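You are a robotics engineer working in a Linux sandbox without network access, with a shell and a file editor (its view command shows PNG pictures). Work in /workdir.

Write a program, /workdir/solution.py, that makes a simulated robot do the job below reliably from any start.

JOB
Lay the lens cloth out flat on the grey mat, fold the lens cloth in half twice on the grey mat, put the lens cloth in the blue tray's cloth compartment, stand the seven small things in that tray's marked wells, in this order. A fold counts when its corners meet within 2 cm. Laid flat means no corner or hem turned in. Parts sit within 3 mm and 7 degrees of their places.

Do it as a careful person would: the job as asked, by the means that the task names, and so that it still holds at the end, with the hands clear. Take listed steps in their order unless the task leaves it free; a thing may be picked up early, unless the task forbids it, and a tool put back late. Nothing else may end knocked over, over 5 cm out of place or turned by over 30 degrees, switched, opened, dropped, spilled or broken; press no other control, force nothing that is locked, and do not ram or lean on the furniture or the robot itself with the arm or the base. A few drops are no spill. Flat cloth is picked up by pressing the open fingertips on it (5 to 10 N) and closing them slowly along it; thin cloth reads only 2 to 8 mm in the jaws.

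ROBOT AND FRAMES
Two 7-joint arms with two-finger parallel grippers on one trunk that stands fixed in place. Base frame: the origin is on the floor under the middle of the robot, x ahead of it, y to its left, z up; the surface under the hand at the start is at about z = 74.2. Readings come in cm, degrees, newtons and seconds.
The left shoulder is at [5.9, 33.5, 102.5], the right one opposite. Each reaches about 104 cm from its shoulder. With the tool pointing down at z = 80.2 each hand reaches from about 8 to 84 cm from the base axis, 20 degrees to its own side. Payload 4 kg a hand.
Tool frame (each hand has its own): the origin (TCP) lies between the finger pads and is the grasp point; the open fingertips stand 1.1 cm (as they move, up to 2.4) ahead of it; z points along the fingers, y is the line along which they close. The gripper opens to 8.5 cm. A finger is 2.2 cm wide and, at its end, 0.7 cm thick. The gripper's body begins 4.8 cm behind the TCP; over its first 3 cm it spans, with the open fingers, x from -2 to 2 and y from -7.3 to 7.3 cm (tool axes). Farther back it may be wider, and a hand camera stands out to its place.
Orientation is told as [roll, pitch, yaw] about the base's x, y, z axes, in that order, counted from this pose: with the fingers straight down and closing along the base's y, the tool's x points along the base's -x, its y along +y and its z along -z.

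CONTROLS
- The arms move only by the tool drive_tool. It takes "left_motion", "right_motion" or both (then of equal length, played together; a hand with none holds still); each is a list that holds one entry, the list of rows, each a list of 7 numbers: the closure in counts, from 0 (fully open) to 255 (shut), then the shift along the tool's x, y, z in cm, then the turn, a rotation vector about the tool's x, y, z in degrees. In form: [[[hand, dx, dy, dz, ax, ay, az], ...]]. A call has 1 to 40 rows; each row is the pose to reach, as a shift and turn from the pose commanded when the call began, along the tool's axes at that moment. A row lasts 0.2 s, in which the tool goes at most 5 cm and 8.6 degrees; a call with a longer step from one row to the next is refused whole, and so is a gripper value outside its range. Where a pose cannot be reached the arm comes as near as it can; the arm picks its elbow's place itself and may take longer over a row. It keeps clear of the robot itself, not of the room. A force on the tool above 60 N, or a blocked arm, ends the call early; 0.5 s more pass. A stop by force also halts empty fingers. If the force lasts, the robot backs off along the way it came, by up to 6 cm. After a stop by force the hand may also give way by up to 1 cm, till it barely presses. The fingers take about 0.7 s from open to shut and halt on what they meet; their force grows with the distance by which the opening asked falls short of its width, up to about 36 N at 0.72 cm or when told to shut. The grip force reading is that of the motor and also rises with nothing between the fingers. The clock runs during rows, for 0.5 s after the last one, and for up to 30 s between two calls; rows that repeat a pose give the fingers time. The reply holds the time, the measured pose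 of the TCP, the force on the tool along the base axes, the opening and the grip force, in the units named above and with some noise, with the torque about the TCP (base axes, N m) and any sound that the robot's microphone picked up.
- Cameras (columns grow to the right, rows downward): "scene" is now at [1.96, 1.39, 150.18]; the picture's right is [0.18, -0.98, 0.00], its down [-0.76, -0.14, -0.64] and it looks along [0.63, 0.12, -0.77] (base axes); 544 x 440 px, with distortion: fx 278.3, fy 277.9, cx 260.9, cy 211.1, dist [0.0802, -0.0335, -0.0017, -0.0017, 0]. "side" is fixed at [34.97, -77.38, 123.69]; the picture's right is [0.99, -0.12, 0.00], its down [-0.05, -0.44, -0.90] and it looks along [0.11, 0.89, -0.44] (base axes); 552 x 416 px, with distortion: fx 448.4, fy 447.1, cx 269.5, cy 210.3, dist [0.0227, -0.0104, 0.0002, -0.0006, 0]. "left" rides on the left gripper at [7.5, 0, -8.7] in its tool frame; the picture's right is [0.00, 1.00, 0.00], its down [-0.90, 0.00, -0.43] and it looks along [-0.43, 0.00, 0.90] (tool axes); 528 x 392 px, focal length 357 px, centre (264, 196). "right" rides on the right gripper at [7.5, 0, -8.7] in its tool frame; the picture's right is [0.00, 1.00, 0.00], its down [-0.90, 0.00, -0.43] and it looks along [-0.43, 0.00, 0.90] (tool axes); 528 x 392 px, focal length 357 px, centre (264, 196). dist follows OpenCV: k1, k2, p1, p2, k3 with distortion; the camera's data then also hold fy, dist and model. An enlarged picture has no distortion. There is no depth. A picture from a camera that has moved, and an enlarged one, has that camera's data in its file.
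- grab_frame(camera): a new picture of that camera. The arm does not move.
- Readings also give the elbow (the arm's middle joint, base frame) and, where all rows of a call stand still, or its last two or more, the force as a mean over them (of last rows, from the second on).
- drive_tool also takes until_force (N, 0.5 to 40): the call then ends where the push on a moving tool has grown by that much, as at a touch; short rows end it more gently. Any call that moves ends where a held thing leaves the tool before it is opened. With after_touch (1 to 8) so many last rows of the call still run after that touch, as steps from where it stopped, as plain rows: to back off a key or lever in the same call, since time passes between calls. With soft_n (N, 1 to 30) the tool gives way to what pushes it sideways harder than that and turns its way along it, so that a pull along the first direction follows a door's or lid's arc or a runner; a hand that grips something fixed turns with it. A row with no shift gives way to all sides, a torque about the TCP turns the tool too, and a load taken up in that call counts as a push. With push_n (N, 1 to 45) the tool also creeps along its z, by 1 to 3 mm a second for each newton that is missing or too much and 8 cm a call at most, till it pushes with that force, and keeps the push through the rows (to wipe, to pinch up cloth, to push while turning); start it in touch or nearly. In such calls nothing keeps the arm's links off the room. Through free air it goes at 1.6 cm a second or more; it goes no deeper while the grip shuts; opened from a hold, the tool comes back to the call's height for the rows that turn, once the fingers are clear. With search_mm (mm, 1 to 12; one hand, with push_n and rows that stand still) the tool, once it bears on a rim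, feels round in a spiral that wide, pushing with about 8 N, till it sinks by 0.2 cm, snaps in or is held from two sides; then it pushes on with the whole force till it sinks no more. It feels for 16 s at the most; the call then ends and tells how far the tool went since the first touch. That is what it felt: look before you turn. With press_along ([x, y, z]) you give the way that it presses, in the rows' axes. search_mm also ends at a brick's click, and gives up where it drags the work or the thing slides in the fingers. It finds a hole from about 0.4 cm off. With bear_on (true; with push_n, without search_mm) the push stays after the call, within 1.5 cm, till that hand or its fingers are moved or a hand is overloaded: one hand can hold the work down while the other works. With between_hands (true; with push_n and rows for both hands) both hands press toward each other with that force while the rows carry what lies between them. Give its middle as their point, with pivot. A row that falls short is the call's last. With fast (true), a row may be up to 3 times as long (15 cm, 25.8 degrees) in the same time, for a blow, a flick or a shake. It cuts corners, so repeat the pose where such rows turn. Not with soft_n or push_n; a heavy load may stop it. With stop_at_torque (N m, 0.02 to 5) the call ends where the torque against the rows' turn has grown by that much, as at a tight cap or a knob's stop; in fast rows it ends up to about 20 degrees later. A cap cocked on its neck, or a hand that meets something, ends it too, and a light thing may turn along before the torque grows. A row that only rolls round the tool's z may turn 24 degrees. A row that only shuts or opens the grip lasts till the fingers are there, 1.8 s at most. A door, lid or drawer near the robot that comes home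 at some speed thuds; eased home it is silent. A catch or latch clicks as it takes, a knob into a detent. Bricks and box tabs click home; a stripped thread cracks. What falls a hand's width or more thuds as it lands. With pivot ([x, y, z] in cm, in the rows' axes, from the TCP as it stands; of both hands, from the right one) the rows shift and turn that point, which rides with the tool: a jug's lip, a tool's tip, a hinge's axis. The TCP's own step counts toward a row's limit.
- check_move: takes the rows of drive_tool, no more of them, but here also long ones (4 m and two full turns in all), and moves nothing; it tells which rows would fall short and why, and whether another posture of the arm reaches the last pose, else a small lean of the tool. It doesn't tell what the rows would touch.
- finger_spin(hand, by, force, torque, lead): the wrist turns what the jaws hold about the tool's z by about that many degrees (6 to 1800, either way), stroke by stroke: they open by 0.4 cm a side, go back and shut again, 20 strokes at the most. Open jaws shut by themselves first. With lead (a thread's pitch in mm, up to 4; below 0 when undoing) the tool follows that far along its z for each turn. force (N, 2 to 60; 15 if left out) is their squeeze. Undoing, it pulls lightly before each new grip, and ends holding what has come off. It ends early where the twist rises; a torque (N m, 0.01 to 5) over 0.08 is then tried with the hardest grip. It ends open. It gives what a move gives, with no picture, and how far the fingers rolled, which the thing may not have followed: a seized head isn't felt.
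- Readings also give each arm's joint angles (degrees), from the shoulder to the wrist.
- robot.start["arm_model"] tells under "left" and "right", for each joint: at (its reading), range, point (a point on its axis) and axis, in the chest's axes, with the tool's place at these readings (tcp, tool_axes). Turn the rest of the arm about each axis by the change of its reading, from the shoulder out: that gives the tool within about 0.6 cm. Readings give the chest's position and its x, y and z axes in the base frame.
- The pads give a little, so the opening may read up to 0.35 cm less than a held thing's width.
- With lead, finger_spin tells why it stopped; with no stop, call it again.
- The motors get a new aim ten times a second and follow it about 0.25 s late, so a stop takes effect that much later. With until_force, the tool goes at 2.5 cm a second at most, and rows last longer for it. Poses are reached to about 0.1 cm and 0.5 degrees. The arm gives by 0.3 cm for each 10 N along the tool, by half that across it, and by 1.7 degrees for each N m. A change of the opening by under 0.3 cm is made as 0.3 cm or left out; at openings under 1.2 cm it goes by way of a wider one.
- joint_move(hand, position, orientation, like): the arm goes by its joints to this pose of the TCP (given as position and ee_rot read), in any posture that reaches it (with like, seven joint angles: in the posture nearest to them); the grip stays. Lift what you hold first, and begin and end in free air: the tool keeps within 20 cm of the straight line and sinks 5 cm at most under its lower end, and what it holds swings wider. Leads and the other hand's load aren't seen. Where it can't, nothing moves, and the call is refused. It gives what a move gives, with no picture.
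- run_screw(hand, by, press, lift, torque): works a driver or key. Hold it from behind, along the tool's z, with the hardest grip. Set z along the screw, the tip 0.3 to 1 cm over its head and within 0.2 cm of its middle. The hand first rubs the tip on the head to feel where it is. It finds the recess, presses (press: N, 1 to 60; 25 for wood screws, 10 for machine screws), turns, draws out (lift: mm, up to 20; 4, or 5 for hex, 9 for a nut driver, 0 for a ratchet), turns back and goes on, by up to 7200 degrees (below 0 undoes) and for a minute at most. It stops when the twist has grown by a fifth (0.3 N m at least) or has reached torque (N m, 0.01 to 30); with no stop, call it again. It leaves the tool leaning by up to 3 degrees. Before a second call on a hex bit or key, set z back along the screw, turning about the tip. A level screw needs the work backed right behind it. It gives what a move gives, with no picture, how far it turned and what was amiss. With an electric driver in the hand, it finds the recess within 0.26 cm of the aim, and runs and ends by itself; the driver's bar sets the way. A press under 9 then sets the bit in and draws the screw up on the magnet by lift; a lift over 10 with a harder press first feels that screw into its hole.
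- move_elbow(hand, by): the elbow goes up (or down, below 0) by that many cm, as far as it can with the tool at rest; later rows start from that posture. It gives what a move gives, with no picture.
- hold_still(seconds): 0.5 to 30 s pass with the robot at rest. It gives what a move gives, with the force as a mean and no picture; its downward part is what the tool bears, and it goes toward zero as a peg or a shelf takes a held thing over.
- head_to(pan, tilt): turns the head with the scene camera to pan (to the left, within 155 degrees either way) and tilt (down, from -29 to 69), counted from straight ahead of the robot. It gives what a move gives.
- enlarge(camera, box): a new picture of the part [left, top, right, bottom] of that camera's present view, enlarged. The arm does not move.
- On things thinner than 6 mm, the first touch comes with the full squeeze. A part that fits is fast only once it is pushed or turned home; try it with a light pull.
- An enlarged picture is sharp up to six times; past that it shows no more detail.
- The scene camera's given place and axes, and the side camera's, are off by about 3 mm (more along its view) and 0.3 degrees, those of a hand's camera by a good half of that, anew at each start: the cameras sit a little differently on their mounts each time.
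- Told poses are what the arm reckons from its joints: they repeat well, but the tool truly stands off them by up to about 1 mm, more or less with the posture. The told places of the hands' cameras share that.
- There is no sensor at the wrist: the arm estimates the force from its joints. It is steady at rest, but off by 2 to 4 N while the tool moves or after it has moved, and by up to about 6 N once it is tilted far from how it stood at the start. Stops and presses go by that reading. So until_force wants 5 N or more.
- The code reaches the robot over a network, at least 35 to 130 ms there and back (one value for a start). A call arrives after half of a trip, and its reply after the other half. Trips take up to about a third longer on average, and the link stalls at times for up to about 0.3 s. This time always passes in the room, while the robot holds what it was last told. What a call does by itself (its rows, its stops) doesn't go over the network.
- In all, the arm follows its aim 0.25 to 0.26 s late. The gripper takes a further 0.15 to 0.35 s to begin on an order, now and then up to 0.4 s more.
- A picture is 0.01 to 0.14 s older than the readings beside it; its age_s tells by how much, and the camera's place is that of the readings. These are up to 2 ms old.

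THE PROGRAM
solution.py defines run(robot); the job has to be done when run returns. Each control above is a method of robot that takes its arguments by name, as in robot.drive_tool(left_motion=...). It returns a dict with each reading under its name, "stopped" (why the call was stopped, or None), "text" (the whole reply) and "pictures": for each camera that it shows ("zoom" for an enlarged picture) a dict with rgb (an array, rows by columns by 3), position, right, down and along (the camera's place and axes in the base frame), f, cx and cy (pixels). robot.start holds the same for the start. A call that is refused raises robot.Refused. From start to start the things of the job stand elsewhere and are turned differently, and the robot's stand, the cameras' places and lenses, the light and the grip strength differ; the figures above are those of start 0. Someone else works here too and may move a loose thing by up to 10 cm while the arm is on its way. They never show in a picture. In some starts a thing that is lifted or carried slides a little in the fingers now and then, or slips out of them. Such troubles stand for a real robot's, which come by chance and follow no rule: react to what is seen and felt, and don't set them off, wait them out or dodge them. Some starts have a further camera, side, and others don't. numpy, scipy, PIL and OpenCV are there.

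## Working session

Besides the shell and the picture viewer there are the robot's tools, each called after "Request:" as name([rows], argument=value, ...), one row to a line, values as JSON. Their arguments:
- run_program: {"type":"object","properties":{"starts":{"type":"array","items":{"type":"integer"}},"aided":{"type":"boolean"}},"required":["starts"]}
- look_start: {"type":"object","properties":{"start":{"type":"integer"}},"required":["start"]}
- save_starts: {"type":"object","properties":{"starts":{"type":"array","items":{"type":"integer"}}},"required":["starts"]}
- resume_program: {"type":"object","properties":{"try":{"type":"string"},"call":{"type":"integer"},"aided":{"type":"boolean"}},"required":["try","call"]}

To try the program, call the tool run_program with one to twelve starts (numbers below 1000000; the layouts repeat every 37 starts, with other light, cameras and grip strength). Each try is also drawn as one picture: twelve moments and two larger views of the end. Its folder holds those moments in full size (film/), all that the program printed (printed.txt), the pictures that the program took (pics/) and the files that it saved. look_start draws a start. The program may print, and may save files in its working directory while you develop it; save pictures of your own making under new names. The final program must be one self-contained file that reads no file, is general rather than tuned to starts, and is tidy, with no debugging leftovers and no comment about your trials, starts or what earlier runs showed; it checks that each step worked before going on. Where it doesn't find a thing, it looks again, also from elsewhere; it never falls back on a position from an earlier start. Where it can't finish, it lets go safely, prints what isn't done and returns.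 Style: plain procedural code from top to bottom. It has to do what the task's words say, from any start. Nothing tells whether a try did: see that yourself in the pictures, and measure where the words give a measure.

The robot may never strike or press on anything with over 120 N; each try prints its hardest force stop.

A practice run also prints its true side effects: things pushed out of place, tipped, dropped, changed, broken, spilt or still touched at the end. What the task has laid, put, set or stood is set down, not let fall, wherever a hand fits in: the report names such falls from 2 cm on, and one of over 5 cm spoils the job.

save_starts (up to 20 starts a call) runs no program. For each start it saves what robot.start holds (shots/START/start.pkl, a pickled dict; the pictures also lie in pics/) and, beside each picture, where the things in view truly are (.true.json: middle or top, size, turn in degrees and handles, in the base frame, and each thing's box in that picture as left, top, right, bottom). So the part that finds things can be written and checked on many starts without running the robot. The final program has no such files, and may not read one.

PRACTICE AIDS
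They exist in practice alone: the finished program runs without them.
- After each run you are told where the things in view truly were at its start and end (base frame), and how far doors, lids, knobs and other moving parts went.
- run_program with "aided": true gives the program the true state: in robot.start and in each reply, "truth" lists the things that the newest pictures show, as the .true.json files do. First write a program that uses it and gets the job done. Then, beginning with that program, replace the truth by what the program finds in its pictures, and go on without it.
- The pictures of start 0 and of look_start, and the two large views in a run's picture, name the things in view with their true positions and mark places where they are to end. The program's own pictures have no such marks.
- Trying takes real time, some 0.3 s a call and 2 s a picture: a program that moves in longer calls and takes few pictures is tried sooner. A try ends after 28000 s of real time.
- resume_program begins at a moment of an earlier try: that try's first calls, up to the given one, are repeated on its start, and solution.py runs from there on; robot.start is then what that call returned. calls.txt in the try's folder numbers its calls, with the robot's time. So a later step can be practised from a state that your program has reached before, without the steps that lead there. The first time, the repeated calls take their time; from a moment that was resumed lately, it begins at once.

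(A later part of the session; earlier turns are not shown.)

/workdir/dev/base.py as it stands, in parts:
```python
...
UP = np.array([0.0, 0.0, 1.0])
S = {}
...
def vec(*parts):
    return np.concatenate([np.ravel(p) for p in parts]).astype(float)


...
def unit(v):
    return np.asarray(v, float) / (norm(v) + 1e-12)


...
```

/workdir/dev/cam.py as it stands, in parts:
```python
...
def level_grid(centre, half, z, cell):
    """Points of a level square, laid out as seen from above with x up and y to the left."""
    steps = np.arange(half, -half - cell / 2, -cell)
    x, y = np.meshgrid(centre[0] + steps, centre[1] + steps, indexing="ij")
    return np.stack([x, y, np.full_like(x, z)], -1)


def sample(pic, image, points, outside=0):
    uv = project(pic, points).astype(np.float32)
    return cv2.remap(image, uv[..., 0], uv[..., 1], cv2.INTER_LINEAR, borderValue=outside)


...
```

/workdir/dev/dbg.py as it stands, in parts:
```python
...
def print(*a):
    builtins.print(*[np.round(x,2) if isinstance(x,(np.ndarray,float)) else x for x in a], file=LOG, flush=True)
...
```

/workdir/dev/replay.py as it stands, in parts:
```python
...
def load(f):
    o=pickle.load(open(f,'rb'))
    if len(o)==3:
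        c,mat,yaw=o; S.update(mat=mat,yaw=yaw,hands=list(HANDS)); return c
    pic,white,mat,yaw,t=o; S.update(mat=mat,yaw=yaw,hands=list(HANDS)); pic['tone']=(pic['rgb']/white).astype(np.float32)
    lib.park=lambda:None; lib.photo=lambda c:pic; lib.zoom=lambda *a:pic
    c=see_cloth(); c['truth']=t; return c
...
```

```bash
cd /workdir; cat dev/fold_old.py; ls runs
```

```text
# ---------------------------------------------------------------- the cloth: folding it

def fold_once(cloth):
    """Lifts the cloth by the middles of its side hems and lays it down doubled, with the fold nearest."""
    frame = frame_round(cloth)
    across = unit(side_middle(frame, (0, 1)) - side_middle(frame, (0, -1)))
    spots = {h: side_middle(frame, (0, SIDE[h])) - 2 * SIDE[h] * across for h in HANDS}
    plans = {h: plan_pinch(h, spots[h], heading(across) + 90, spots[OTHER[h]]) for h in HANDS}
    if len(pinch(plans)) < 2:
        let_go(HANDS)
        return False
    move({h: [dict(p=vec(spots[h], 91), step=2)] for h in HANDS})
    spine = np.clip(36 - norm(S["mat"]), -16, -7)
    ends = {h: on_bench(spine + 2.5, SIDE[h] * norm(spots[h] - spots[OTHER[h]]) / 2) for h in HANDS}
    lay(ends, -toward(S["yaw"]), ((19.5, 91), (17, 87.7), (11, 82.7), (6, 78.7), (0, 77.3)))
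    return True


def outline_beyond(cloth, spot, out):
    """The outline's outermost point on the line through spot along out."""
    near = cloth["outline"][abs((cloth["outline"] - spot) @ left_of(out)) < 1.2]
    return spot + ((near - spot) @ out).max() * out


def see_layers(hand, spot, out, z):
    """Looks down on an open side at spot; gives the place of its outermost edge and how far the top layer is short."""
    go(hand, dict(p=vec(pos(hand)[:2], max(pos(hand)[2], 87))))
    pic = hand_view(hand, vec(spot, z), 22, S["yaw"] - 180)
    depth, along = np.arange(-2.5, 7, 0.05), np.arange(-1.5, 1.51, 0.1)
    light, steps = np.log(pic["tone"][..., 0] + 0.01), []
    for slope in np.arange(-0.4, 0.41, 0.05):
        xy = spot - (depth + slope * along[:, None])[..., None] * out + along[:, None, None] * left_of(out)
        lines = np.dstack([xy, np.full(xy.shape[:2], z)])
        profile = sample(pic, light, lines).mean(0)
        steps.append(np.roll(profile, -2) - np.roll(profile, 2) - (np.roll(profile, -6) - np.roll(profile, 6)) / 4)
        if abs(slope) < 0.01:
            edge = depth[np.argmax(np.median(sample(pic, pinkness(pic), lines), axis=0) > 0.5)]
    found = depth[(np.max(steps, axis=0) > 0.04) & (depth > edge + 0.3) & (depth < 6.5)]
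    return spot - edge * out, found.max() - 0.05 - edge if len(found) else 0.0


def stroke(hand, xy, shift, yaw, opening=0.0, depth=0.1):
    """Sets the fingertips down at xy, that much deeper than their first touch, and draws them along by shift."""
    go(hand, dict(p=vec(pos(hand)[:2], max(pos(hand)[2], 87))),
       dict(p=vec(xy, 87), yaw=wrist_yaw(hand, vec(xy, 80), yaw), lean=(0, 0), opening=opening), dict(p=vec(xy, 78)))
    go(hand, dict(p=pos(hand) - 3 * UP, step=0.5), until_force=5)
    go(hand, dict(p=pos(hand) - depth * UP), dict(p=pos(hand) + vec(shift, -depth), step=0.5), rest=1)
    go(hand, dict(p=pos(hand) + 8 * UP))


def press_and_shut(hand, opening):
    play({hand: [(pos(hand), axes(hand), g) for g in (opening,) * 4 + (0,)]}, push_n=8)


def fold_again(cloth):
    """Lifts the doubled cloth by the middles of its fold and its lower hem and lays it down in four."""
    frame = frame_round(cloth)
    hem = side_middle(frame, (1, 0))
    out = unit(hem - side_middle(frame, (-1, 0)))
    far = "right" if S["mat"][1] < 0 else "left"
    near = OTHER[far]
    for look in range(3):
        hem, bared = see_layers(far, hem, out, MAT_TOP + 0.2)
        if bared > (1.0 if look else 1.3) or look == 2:
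            break
        stroke(far, hem - 5 * out, (bared - 1.5) * out, heading(-out), opening=6)
    spots = {far: hem + 0.25 * out, near: hem - 13.1 * out}
    plan = plan_pinch(far, spots[far], heading(out) - 90, spots[far] - out)
    hover({far: dict(plan, yaw=wrist_yaw(far, spots[far], heading(-out)))}, 6)
    go(far, dict(p=vec(spots[far], press_height(6, plan["lean"]) + 0.15), step=1), rest=1)
    press_and_shut(far, 6)
    go(far, dict(p=vec(spots[far] + out, 80.5), lean=-12 * out, step=1.5))
    go(near, dict(p=vec(spots[near] - 6 * out, 96), yaw=wrist_yaw(near, spots[near], heading(out)), lean=14 * out, opening=5),
       dict(p=vec(spots[near], 79)), dict(p=vec(spots[near], press_height(5, 14 * out) + 0.2), step=1))
    press_and_shut(near, 5)
    spots[far], higher = spots[far] + 0.5 * out, {near: 0, far: 1}
    move({h: [dict(p=vec(spots[h], 81 + higher[h]), step=1.5)] for h in HANDS}, rest=1)
    held = len(holding(HANDS)) == 2
    way = -left_of(out)
    path = ((0, 91.5), (-15, 91.5), (-12, 89.8), (-4, 86), (2, 82), (6, 78.7), (10, 77.4)) if held else ((0, 77.4),)
    move({h: [dict(p=vec(spots[h] + s * way, z + higher[h] * (z > 78)), step=2) for s, z in path] for h in HANDS})
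    move({h: [dict(opening=4)] for h in HANDS}, rest=3)
    move({h: [dict(p=pos(h) + vec((4 if h == far else -4) * out, 10))] for h in HANDS})
    return held


def is_doubled(cloth):
    deep, wide = frame_size(cloth)
    return 14 < deep < 16.6 and 28.5 < wide < 31.5 and cloth["share"] > 0.45


def is_quartered(cloth):
    return 13.5 < min(frame_size(cloth)) and max(frame_size(cloth)) < 17.3 and cloth["share"] > 0.22


def scoop(hand, edge, inward):
    """Pins the folded cloth with one finger while the other sweeps its last fold up against it: all layers are held."""
    opening = 6.8
    xy = edge + (opening / 2 - 0.7) * inward
    yaw = min((wrist_yaw(hand, xy, heading(inward) + turn) for turn in (90, -90)), key=lambda y: abs(swing(hand, xy, y)))
    hover({hand: dict(xy=xy, yaw=yaw, lean=4 * inward)}, opening)
    go(hand, dict(p=vec(xy, MAT_TOP + 0.4 + tip_ahead(opening)), step=1))
    gaps = vec([opening] * 3, np.linspace(opening, 1.5, 11), [1.5] * 3)
    play({hand: [(pos(hand) + vec((opening - g) / 2 * inward, 0), axes(hand), g * (k < 14)) for k, g in enumerate(gaps)]},
         push_n=8)


def carry_to_tray(cloth):
    """Takes the folded cloth by its last fold and draws it over the tray's wall into the compartment."""
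    hand, frame = "right", frame_round(cloth)
    out = unit(side_middle(frame, (0, -1)) - side_middle(frame, (0, 1)))
    scoop(hand, outline_beyond(cloth, side_middle(frame, (0, -1)) + 1.5 * left_of(out), out), -out)
    way = toward(S["tray_yaw"] - 90)
    goal = in_tray(*COMPARTMENT) + 1.3 * left_of(way)
    yaw = attitude(hand)[0] - wrap(attitude(hand)[0] - S["tray_yaw"], 180)
    go(hand, dict(p=vec(pos(hand)[:2] + way, 82), lean=-20 * way, step=1.5), rest=1)
    if not holding([hand]):
        return False
    path = CARRY
    go(hand, *[dict(p=vec(goal + s * way, z), yaw=yaw, lean=-lean * way, step=1.5) for s, z, lean in path])
    go(hand, dict(opening=2.5), rest=3)
    go(hand, dict(p=pos(hand) - 4 * axes(hand)[:, 2], step=1.5), dict(p=pos(hand) + 10 * UP))
    return True


def even_out(cloth, floor):
    """Draws the top layer out until its corner lies on the others."""
    hand, frame = "right", frame_round(cloth)
    out = unit(frame[1, 1] - frame[1, -1])
    spot = outline_beyond(cloth, frame[1, 1] + 3 * left_of(out), out)
    for look in range(3):
        spot, short = see_layers(hand, spot, out, floor + 1.2)
        if short < 1.7 or look == 2:
            return short
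        stroke(hand, spot - (short + 2.5) * out, (short - 0.6) * out, heading(out), depth=0)
003_start0
004_start0
005_start1
005_start3
006_start1
006_start11
006_start16
006_start27
006_start3
006_start4
007_start27
008_start27
009_start27
010_start27
011_start27
012_start27
013_start27
014_start27
015_start27
016_start27
017_start27
018_start27
019_start27
020_start27
021_start27
022_start27
023_start27
024_start27
025_start0
025_start13
025_start16
025_start20
025_start22
025_start28
025_start5
025_start6
026_start0
026_start13
026_start16
026_start20
026_start22
026_start26
026_start28
026_start3
026_start6
026_start7
027_start0
027_start13
027_start16
027_start20
027_start22
027_start26
027_start28
027_start3
027_start6
027_start7
028_start3
029_start3
030_start3
031_start3
032_start3
033_start3
034_start3
035_start3
036_start3
037_start3
038_start3
039_start3
040_start0
040_start1
040_start13
040_start16
040_start2
040_start20
040_start22
040_start4
040_start6
040_start7
040_start8
040_start9
041_start13
041_start131
041_start20
041_start28
041_start3
041_start40
041_start45
041_start50
041_start57
041_start8
041_start9
041_start94
```

```bash
cd /workdir; cat dev/lib.py dev/replay.py dev/e25.py; python3 - <<'E'
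import pickle,numpy as np,cv2
D=pickle.load(open('runs/025_start0/D.pkl','rb'))
for k,v in D.items():
    print(k,type(v), (len(v) if hasattr(v,'__len__') else v))
print(D['truth'] if isinstance(D['truth'],list) else list(D['truth'].values()))
E
ls shots | head -50
```

```text
import os
for _f in ("base","cam","bench","things","cloth","fold","main"):
    _p=f"/workdir/dev/{_f}.py"
    if os.path.exists(_p): exec(compile(open(_p).read(),_p,"exec"))
import sys,pickle,time,glob; sys.path.insert(0,'/workdir/dev')
import lib
from lib import *
def load(f):
    o=pickle.load(open(f,'rb'))
    if len(o)==3:
        c,mat,yaw=o; S.update(mat=mat,yaw=yaw,hands=list(HANDS)); return c
    pic,white,mat,yaw,t=o; S.update(mat=mat,yaw=yaw,hands=list(HANDS)); pic['tone']=(pic['rgb']/white).astype(np.float32)
    lib.park=lambda:None; lib.photo=lambda c:pic; lib.zoom=lambda *a:pic
    c=see_cloth(); c['truth']=t; return c
lib.obstacles=lambda:np.array([[*on_bench(x,-22.4),76.6,0.8] for x in np.arange(-16.5,14,1.0)])
def tips(h,tag): shot(h,pos(h)+1.0*axes(h)[:,2],4.5,tag)
def run(robot):
    restore(robot,3); c=see_cloth()
    h="right"; fr=frame_round(c); edge=side_middle(fr,(0,-1)); inward=unit(side_middle(fr,(0,1))-edge)
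    near=c["outline"][abs((c["outline"]-edge)@left_of(inward))<1.2]; edge=edge+((near-edge)@inward).min()*inward
    op=4.4; out=0.7
    xy=edge+(op/2-out)*inward; lean=5*inward
    yaw=min((wrist_yaw(h,vec(xy,77),heading(inward)+s) for s in (90,-90)),key=lambda y:abs(swing(h,vec(xy,77),y)))
    go(h,dict(p=vec(xy-0.17*inward,90),yaw=yaw,lean=lean,opening=op),dict(p=vec(xy-0.17*inward,77.5)))
    go(h,dict(p=pos(h)-2*UP,step=0.4),until_force=5); st("touch",h); tips(h,"touch")
    p,R=pos(h),axes(h)
    def row(g): return (p+vec((op-g)/2*inward,tip_ahead(g)-tip_ahead(op)-0.05),R,g)
    play({h:[row(g) for g in np.linspace(op,2.4,6)[1:]]+[row(2.4)]}); st("half",h); tips(h,"half"); print(tc().tolist())
    play({h:[row(g) for g in np.linspace(2.4,1.2,4)[1:]]+[row(0.8)[:2]+(0,)]*5}); st("shut",h); tips(h,"shut"); print(tc().tolist())
    go(h,dict(p=pos(h)+vec(1*inward,6),step=1.5),dict(p=pos(h)+vec(2*inward,14),step=1.5),rest=2); shot("side",pos(h)-6*UP,11,"hang"); shot("scene",pos(h)-6*UP,11,"hang"); print(tc().tolist(),spread()); st("hang",h)
    T=on_bench(-6.7,-32); w=-toward(S["yaw"]+90); y=attitude(h)[0]; y-=wrap(y-S["yaw"],180)
    go(h,*[dict(p=vec(T+s*w,z),yaw=y,lean=-a*w,step=2) for s,z,a in ((-20,92,0),(-15,89,10),(-7,85.5,25),(0,82,40),(5.5,78.3,45))])
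    shot("scene",vec(T,76),13,"in"); print(tc().tolist(),spread())
    go(h,dict(opening=2.5),rest=3); go(h,dict(p=pos(h)-4*axes(h)[:,2],step=1.5),dict(p=pos(h)+10*UP)); park(h)
    shot("scene",vec(T,76),13,"end"); shot("side",vec(T,76),13,"end"); print(tc().tolist(),spread())
mount <class 'dict'> 3
mat <class 'numpy.ndarray'> 2
yaw <class 'numpy.float64'> -0.0565162373279199
scene <class 'dict'> 12
zthings <class 'dict'> 9
ztray <class 'dict'> 9
truth <class 'dict'> 11
things <class 'list'> 3
air blower <class 'dict'> 9
lens fluid bottle <class 'dict'> 9
swab tube <class 'dict'> 9
pen torch <class 'dict'> 9
lens brush <class 'dict'> 9
cover glass box <class 'dict'> 9
wells <class 'list'> 3
[{'name': 'lens cloth', 'centre': [63.8, 38.0, 76.0], 'corners': [[73.3, 27.6, 74.4], [61.4, 47.3, 74.2], [57.3, 46.6, 74.1], [70.0, 25.7, 74.8]], 'top_z': 80.7, 'own_corners': [[57.3, 46.6, 74.1], [63.3, 41.2, 74.1], [70.9, 26.2, 74.2], [58.8, 32.6, 74.1]], 'lies_open': 0.21}, {'name': 'grey mat', 'top': [51.5, 9.5, 74.2], 'size': [38.0, 38.0], 'yaw': -90.0}, {'name': "blue tray's cloth compartment", 'top': [44.8, -22.5, 74.4], 'size': [19.8, 19.4], 'yaw': -90.0}, {'name': 'air blower', 'centre': [45.8, 51.6, 79.2], 'size': [4.5, 4.5, 10.4], 'yaw': 19.0, 'tilt': 0, 'foot_top_z': [74.0, 84.4]}, {'name': 'lens fluid bottle', 'centre': [48.0, 37.0, 78.6], 'size': [3.3, 3.3, 9.2], 'yaw': 124.0, 'tilt': 0, 'foot_top_z': [74.0, 83.2]}, {'name': 'swab tube', 'centre': [37.9, 32.6, 78.5], 'size': [2.6, 2.6, 9.0], 'yaw': -2.0, 'tilt': 0, 'foot_top_z': [74.0, 83.0]}, {'name': 'pen torch', 'centre': [35.8, 38.6, 78.1], 'size': [2.0, 2.0, 8.2], 'yaw': -118.0, 'tilt': 0, 'foot_top_z': [74.0, 82.2]}, {'name': 'lens brush', 'centre': [45.4, 31.4, 78.4], 'size': [1.4, 1.4, 8.8], 'yaw': -97.0, 'tilt':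 0, 'foot_top_z': [74.0, 82.8]}, {'name': 'cover glass box', 'centre': [40.7, 44.9, 76.5], 'size': [4.4, 1.8, 5.0], 'yaw': 140.0, 'tilt': 0, 'foot_top_z': [74.0, 79.0]}, {'name': 'cover glass box', 'centre': [37.7, 51.7, 76.5], 'size': [4.4, 1.8, 5.0], 'yaw': 155.0, 'tilt': 0, 'foot_top_z': [74.0, 79.0]}, {'name': 'lens care tray', 'centre': [50.0, -22.5, 75.7], 'size': [20.8, 30.8, 3.4], 'yaw': -90.0, 'tilt': 0, 'foot_top_z': [74.0, 77.4]}]
0
1
10
11
12
13
14
15
16
17
18
19
2
20
21
22
23
24
25
26
27
28
29
3
30
31
32
33
34
35
36
4
5
6
7
8
9
```

View /workdir/start0/pics/000_scene.png

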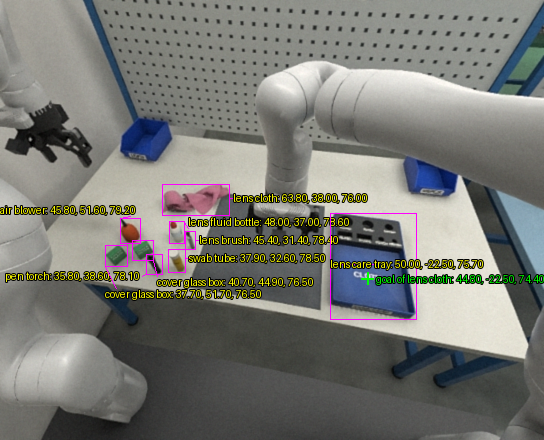

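```bash
cd /workdir; python3 - <<'E'
import pickle,numpy as np,cv2
rows=[]
for s in (0,6,13):
    D=pickle.load(open(f'runs/025_start{s}/D.pkl','rb'))
    ims=[D['zthings']['rgb'],D['things'][0]['rgb'],D['ztray']['rgb'],D['wells'][0]['rgb']]
    print([i.shape for i in ims], D['zthings']['f'], D['things'][0]['position'], D['wells'][0]['position'])
    rows.append(np.hstack([cv2.resize(i,(480,370),interpolation=cv2.INTER_AREA) for i in ims]))
cv2.imwrite('/tmp/a.png',np.vstack(rows)[...,::-1])
E
```

```text
[(442, 544, 3), (392, 528, 3), (442, 544, 3), (392, 528, 3)] 893.8 [ 46.41365479  35.639723   115.67972414] [ 61.21992343 -28.94844725 101.16897154]
[(442, 544, 3), (392, 528, 3), (442, 544, 3), (392, 528, 3)] 991.6 [ 56.82206809  10.72302985 115.76277488] [ 68.67822671 -53.2433561  100.8028754 ]
[(442, 544, 3), (392, 528, 3), (442, 544, 3), (392, 528, 3)] 776.5 [ 46.28936541   0.30503398 116.13905063] [ 57.15236963 -63.44316442 101.00197742]
```

View /tmp/a.png

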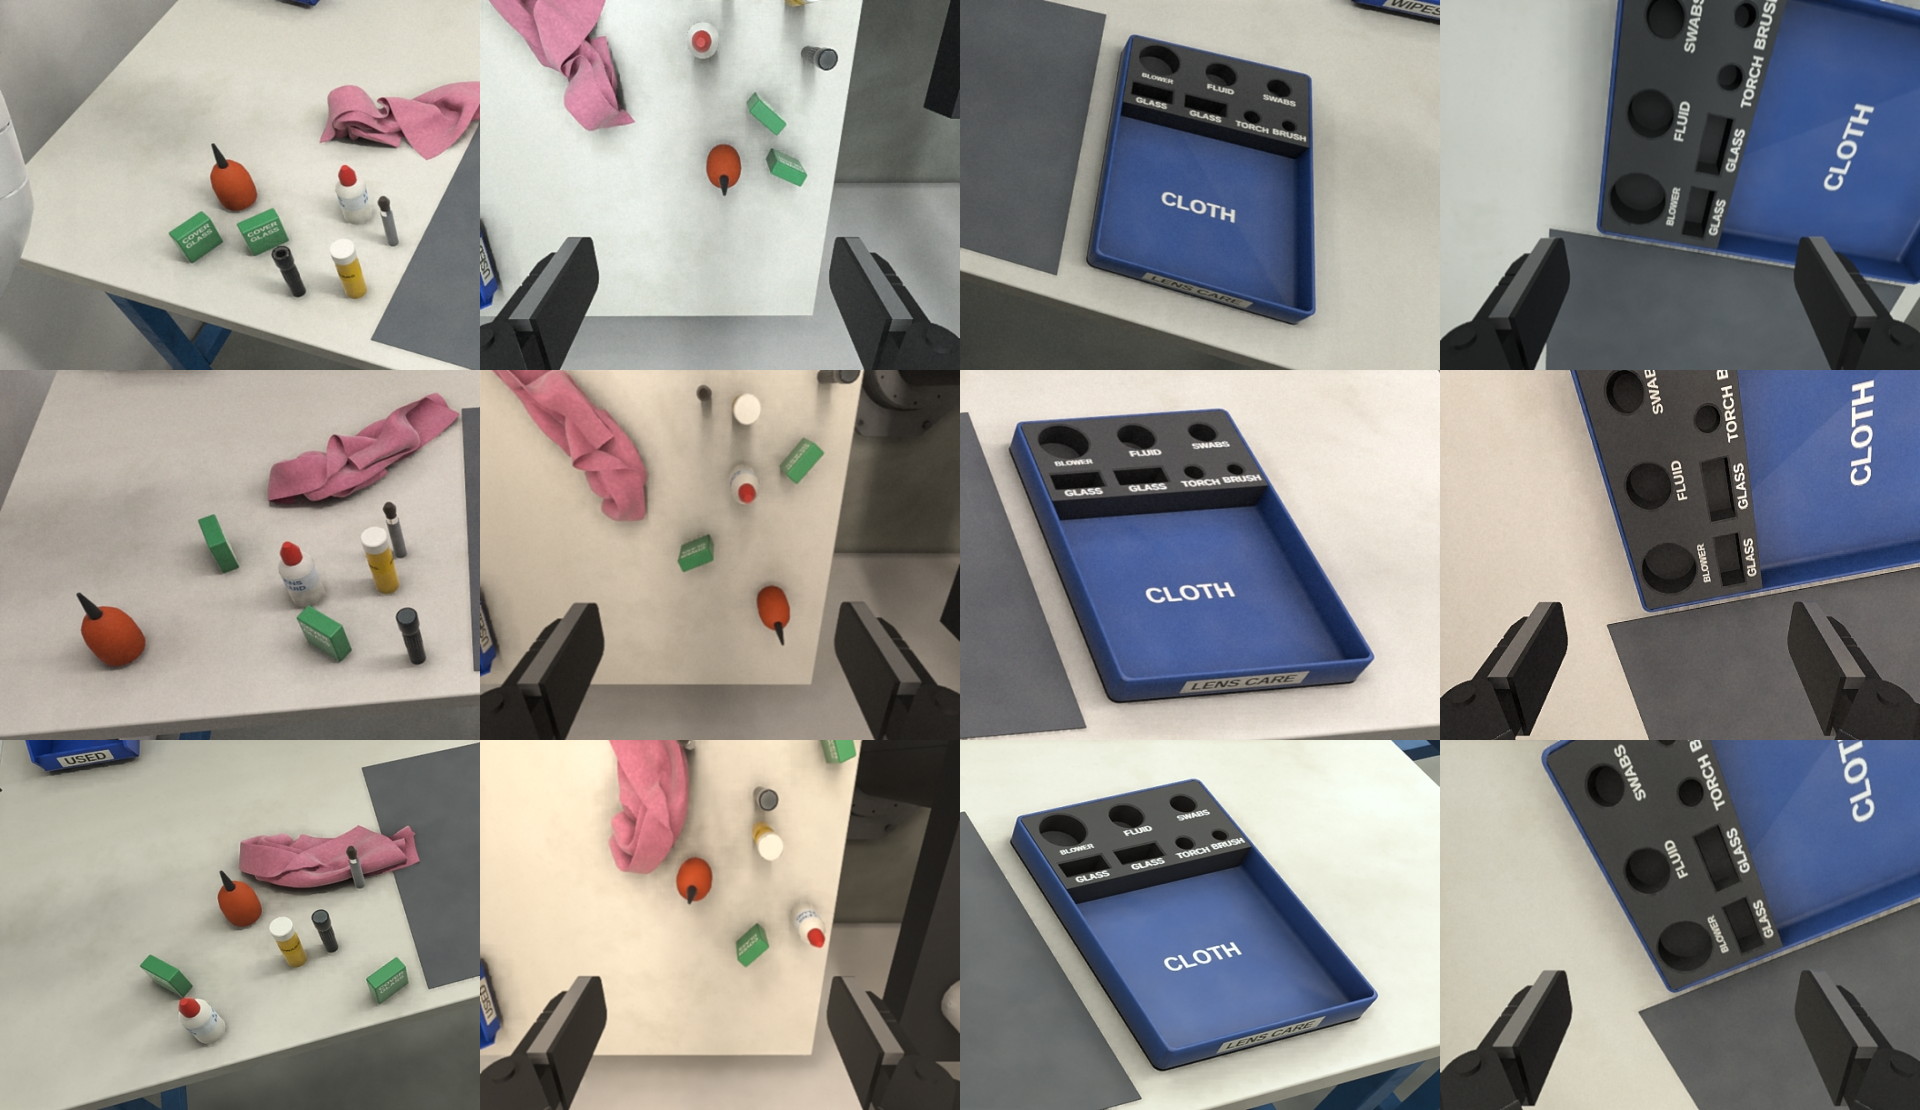

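```bash
cd /workdir; cat > dev/t_col.py <<'E'
import sys,pickle; sys.path.insert(0,'/workdir/dev')
from lib import *
P={"air blower":[("orange",1,5,2.0),("nozzle",7.2,9,0.3)],"lens fluid bottle":[("white",0.5,5,1.5),("red",7,8.3,0.8)],"swab tube":[("yellow",1,6,1.0),("cap",7.9,8.8,1.0)],
"pen torch":[("torch",1,5.5,0.7),("head",6.8,7.6,0.8)],"lens brush":[("grey",1,5.5,0.5),("chrome",6.4,6.8,0.4),("tip",7.6,8.4,0.4)],"cover glass box":[("green",1,4,0.7)]}
acc={}
for s in (0,5,6,13,16,20,22,28):
    D=pickle.load(open(f'/workdir/runs/025_start{s}/D.pkl','rb')); S.update(mat=D['mat'],yaw=D['yaw'])
    T=list(D['truth'].values()) if isinstance(D['truth'],dict) else D['truth']
    pics=[("scene",D['zthings'])]+[("hand",D[n]) for n in P if n in D]
    for cam,pic in pics:
        rgb=pic['rgb'].astype(np.float32); m=rgb.min(-1); sel=(m>np.percentile(m,50))&(m<np.percentile(m,90)); white=np.median(rgb[sel],axis=0)
        if cam=="scene" or pic is D['air blower']: print(s,cam,white, [np.median(D[n]['rgb'][100:200].reshape(-1,3),axis=0)[0] for n in P] if cam=="hand" else "")
        tone=rgb/white
        for t in T:
            if t['name'] not in P: continue
            if cam=="hand" and pic is not D[t['name']]: continue
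            c=vec(t['centre'][:2],74); n=unit(np.cross(UP,c-pic['position']))
            for name,z0,z1,r in P[t['name']]:
                pts=np.array([[c+z*UP+u*r*n for u in np.linspace(-.7,.7,5)] for z in np.linspace(z0,z1,8)])
                v=sample(pic,tone.astype(np.float32),pts,(np.nan,)*3).reshape(-1,3)
                if np.isfinite(v).all(): acc.setdefault((name,cam),[]).append(np.median(v,axis=0))
for k in sorted(acc):
    a=np.array(acc[k]); v=a.max(1); print(k,len(a),"v",np.percentile(v,[0,50,100]).round(2),"chroma med",np.median(a/v[:,None],0).round(2),"min",(a/v[:,None]).min(0).round(2),"max",(a/v[:,None]).max(0).round(2))
E
python3 dev/t_col.py; python3 - <<'E'
import pickle,numpy as np,cv2
rows=[]
for s in (0,16,22):
    D=pickle.load(open(f'/workdir/runs/025_start{s}/D.pkl','rb'))
    ims=[D[n]['rgb'] for n in ('air blower','lens fluid bottle','swab tube','pen torch','lens brush','cover glass box')]
    print([ (np.round(D[n]['position'],1),D[n]['f']) for n in ('air blower','pen torch')])
    rows.append(np.hstack([cv2.resize(i,(320,240),interpolation=cv2.INTER_AREA) for i in ims]))
cv2.imwrite('/tmp/a.png',np.vstack(rows)[...,::-1])
E
```

```text
0 scene [214. 211. 197.] 
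0 hand [193. 198. 191.] [np.float64(177.0), np.float64(175.0), np.float64(212.0), np.float64(176.0), np.float64(166.0), np.float64(189.0)]
5 scene [163. 166. 161.] 
5 hand [186. 173. 163.] [np.float64(168.0), np.float64(193.0), np.float64(176.0), np.float64(100.0), np.float64(177.0), np.float64(193.0)]
6 scene [194. 185. 174.] 
6 hand [199. 184. 163.] [np.float64(184.0), np.float64(179.0), np.float64(171.0), np.float64(130.0), np.float64(164.0), np.float64(171.0)]
13 scene [191. 189. 173.] 
13 hand [209. 192. 167.] [np.float64(202.0), np.float64(208.0), np.float64(196.0), np.float64(212.0), np.float64(196.0), np.float64(125.0)]
16 scene [219. 212. 186.] 
16 hand [184. 169. 150.] [np.float64(173.0), np.float64(185.0), np.float64(152.0), np.float64(162.0), np.float64(153.0), np.float64(180.0)]
20 scene [178. 171. 156.] 
20 hand [203. 192. 172.] [np.float64(196.0), np.float64(176.0), np.float64(126.0), np.float64(181.0), np.float64(111.0), np.float64(156.0)]
22 scene [173. 172. 159.] 
22 hand [168. 172. 158.] [np.float64(153.0), np.float64(143.0), np.float64(155.0), np.float64(140.0), np.float64(145.0), np.float64(119.0)]
28 scene [166. 166. 157.] 
28 hand [146. 143. 135.] [np.float64(131.0), np.float64(131.0), np.float64(145.0), np.float64(95.0), np.float64(105.0), np.float64(104.0)]
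('cap', 'hand') 8 v [0.88 1.23 1.56] chroma med [0.99 0.99 1.  ] min [0.98 0.96 1.  ] max [1. 1. 1.]
('cap', 'scene') 8 v [1.13 1.25 1.29] chroma med [0.98 0.99 1.  ] min [0.9  0.93 1.  ] max [1. 1. 1.]
('chrome', 'hand') 8 v [0.34 0.41 0.53] chroma med [1.   0.94 0.93] min [0.98 0.92 0.91] max [1.   0.99 1.  ]
('chrome', 'scene') 8 v [0.28 0.32 0.79] chroma med [1.   0.97 0.95] min [1.   0.9  0.89] max [1. 1. 1.]
('green', 'hand') 12 v [0.27 0.73 0.8 ] chroma med [0.55 1.   0.72] min [0.46 0.99 0.67] max [0.99 1.   1.  ]
('green', 'scene') 16 v [0.53 0.68 0.73] chroma med [0.55 1.   0.72] min [0.48 1.   0.67] max [0.74 1.   0.86]
('grey', 'hand') 8 v [0.63 0.73 0.9 ] chroma med [0.96 0.97 1.  ] min [0.94 0.95 1.  ] max [0.98 0.98 1.  ]
('grey', 'scene') 8 v [0.44 0.52 0.56] chroma med [0.95 0.96 1.  ] min [0.92 0.95 1.  ] max [0.99 1.   1.  ]
('head', 'hand') 8 v [0.05 0.07 0.2 ] chroma med [0.96 0.98 1.  ] min [0.83 0.88 0.97] max [1. 1. 1.]
('head', 'scene') 8 v [0.19 0.29 0.77] chroma med [0.95 0.95 1.  ] min [0.88 0.9  0.98] max [0.99 1.   1.  ]
('nozzle', 'hand') 8 v [0.24 0.26 0.31] chroma med [1.   0.94 0.93] min [1.   0.88 0.89] max [1.   0.96 0.98]
('nozzle', 'scene') 8 v [0.19 0.2  0.23] chroma med [0.99 0.99 1.  ] min [0.94 0.95 0.99] max [1. 1. 1.]
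('orange', 'hand') 8 v [0.56 0.74 0.88] chroma med [1.   0.44 0.27] min [1.   0.42 0.25] max [1.   0.45 0.28]
('orange', 'scene') 8 v [0.72 0.77 0.82] chroma med [1.   0.43 0.25] min [1.   0.42 0.24] max [1.   0.43 0.27]
('red', 'hand') 8 v [0.68 0.87 0.95] chroma med [1.   0.35 0.33] min [1.   0.33 0.3 ] max [1.   0.4  0.37]
('red', 'scene') 8 v [0.72 0.76 0.84] chroma med [1.   0.31 0.29] min [1.   0.3  0.27] max [1.   0.37 0.35]
('tip', 'hand') 8 v [0.3  0.33 0.4 ] chroma med [1.   0.89 0.84] min [1.   0.88 0.81] max [1.   0.98 0.94]
('tip', 'scene') 8 v [0.24 0.27 0.34] chroma med [1.   0.9  0.84] min [1.   0.88 0.8 ] max [1.   0.92 0.88]
('torch', 'hand') 8 v [0.45 0.55 0.73] chroma med [1.   0.99 0.99] min [0.99 0.97 0.96] max [1. 1. 1.]
('torch', 'scene') 8 v [0.18 0.23 0.26] chroma med [0.97 0.98 1.  ] min [0.88 0.93 0.98] max [1. 1. 1.]
('white', 'hand') 8 v [0.78 0.9  1.07] chroma med [1.   0.98 0.96] min [1.   0.93 0.92] max [1.   0.99 1.  ]
('white', 'scene') 8 v [0.77 0.88 0.97] chroma med [0.94 0.97 1.  ] min [0.91 0.94 0.99] max [1.   0.99 1.  ]
('yellow', 'hand') 8 v [0.85 1.05 1.3 ] chroma med [1.   0.99 0.98] min [0.98 0.96 0.92] max [1.   0.99 1.  ]
('yellow', 'scene') 8 v [0.68 0.74 0.82] chroma med [1.   0.82 0.32] min [1.   0.8  0.25] max [1.   0.94 0.44]
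[(array([50.4, 53.4, 98.8]), 356.7), (array([40.8, 39.2, 98.8]), 356.7)]
[(array([52.7, 53.3, 98.8]), 356.7), (array([31. , 33.5, 98.9]), 356.7)]
[(array([44.8, 24.3, 98.8]), 356.7), (array([43.1, 15.6, 98.9]), 356.7)]
```

View /tmp/a.png

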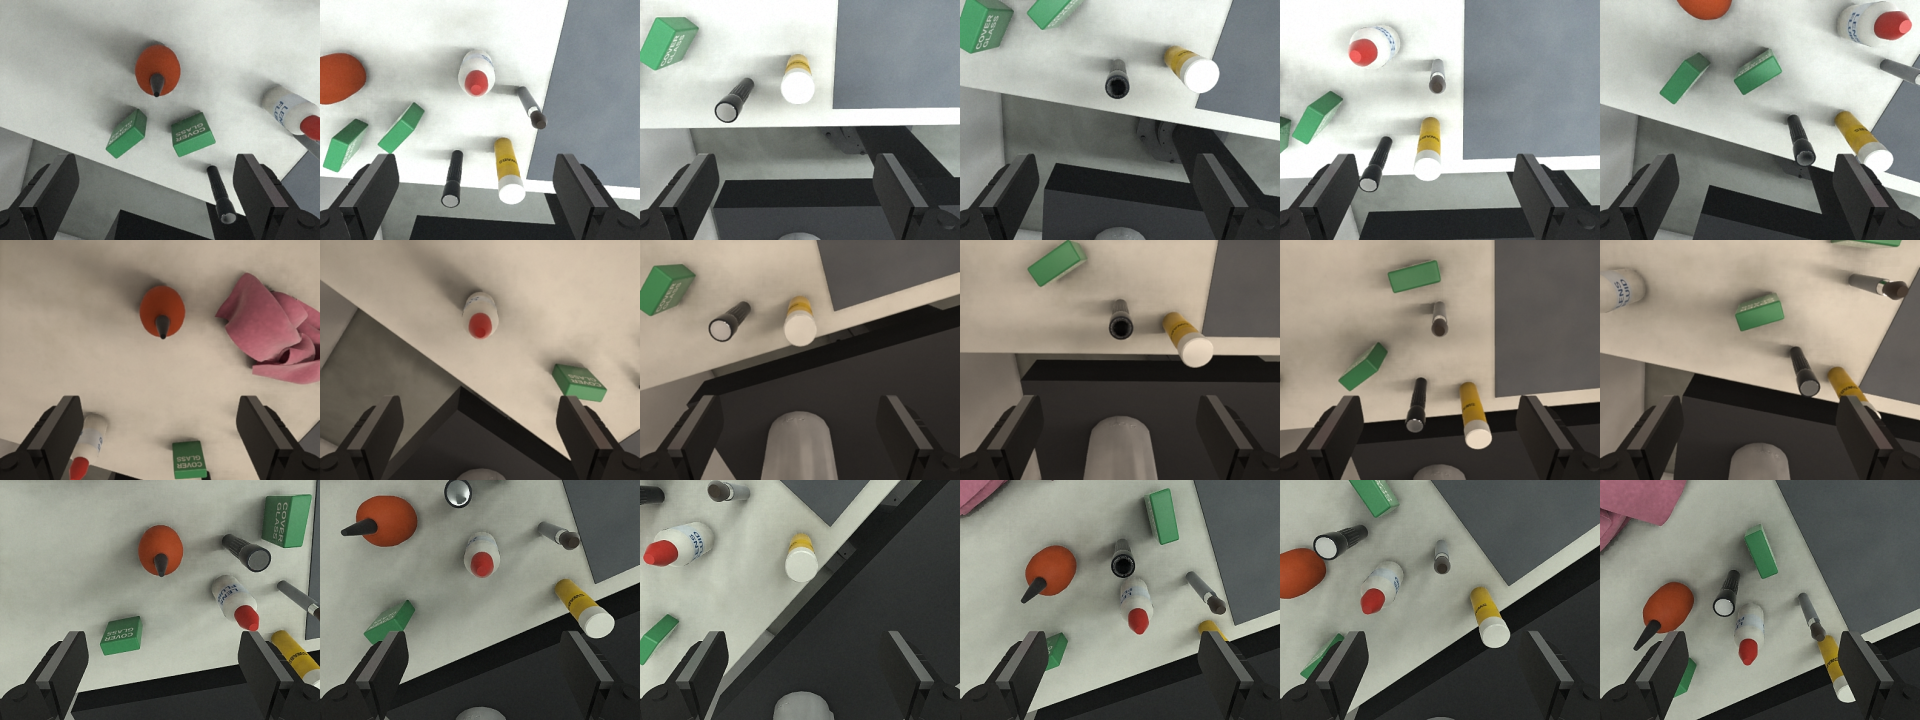

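```bash
cd /workdir; cat > dev/t_well.py <<'E'
import sys,pickle; sys.path.insert(0,'/workdir/dev')
from lib import *
rows=[]
for s in (0,13,20):
    D=pickle.load(open(f'/workdir/runs/025_start{s}/D.pkl','rb'))
    T=list(D['truth'].values()) if isinstance(D['truth'],dict) else D['truth']
    t=[t for t in T if t['name']=='lens care tray'][0]; c=vec(t['centre'][:2]); print(t, D['mat'],D['yaw'])
    ims=[]
    for pic in D['wells']:
        g=level_grid(c+[9.5,0],11.5,77.5,0.04)[130:-130]
        im=sample(pic,pic['rgb'],g).astype(np.float32); im=np.clip(im*255/110,0,255).astype(np.uint8); ims.append(im)
    rows.append(np.hstack(ims))
cv2.imwrite('/tmp/a.png',np.vstack(rows)[...,::-1])
E
python3 dev/t_well.py
```

```text
{'name': 'lens care tray', 'centre': [50.0, -22.5, 75.7], 'size': [20.8, 30.8, 3.4], 'yaw': -90.0, 'tilt': 0, 'foot_top_z': [74.0, 77.4]} [51.57334359  9.52516156] -0.0565162373279199
{'name': 'lens care tray', 'centre': [50.0, -57.5, 75.7], 'size': [20.8, 30.8, 3.4], 'yaw': -90.0, 'tilt': 0, 'foot_top_z': [74.0, 77.4]} [ 51.44786215 -25.40872671] -0.09217727762845966
{'name': 'lens care tray', 'centre': [55.0, -37.5, 75.7], 'size': [20.8, 30.8, 3.4], 'yaw': -90.0, 'tilt': 0, 'foot_top_z': [74.0, 77.4]} [56.5735621  -5.40542794] 0.07868961983110312
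```

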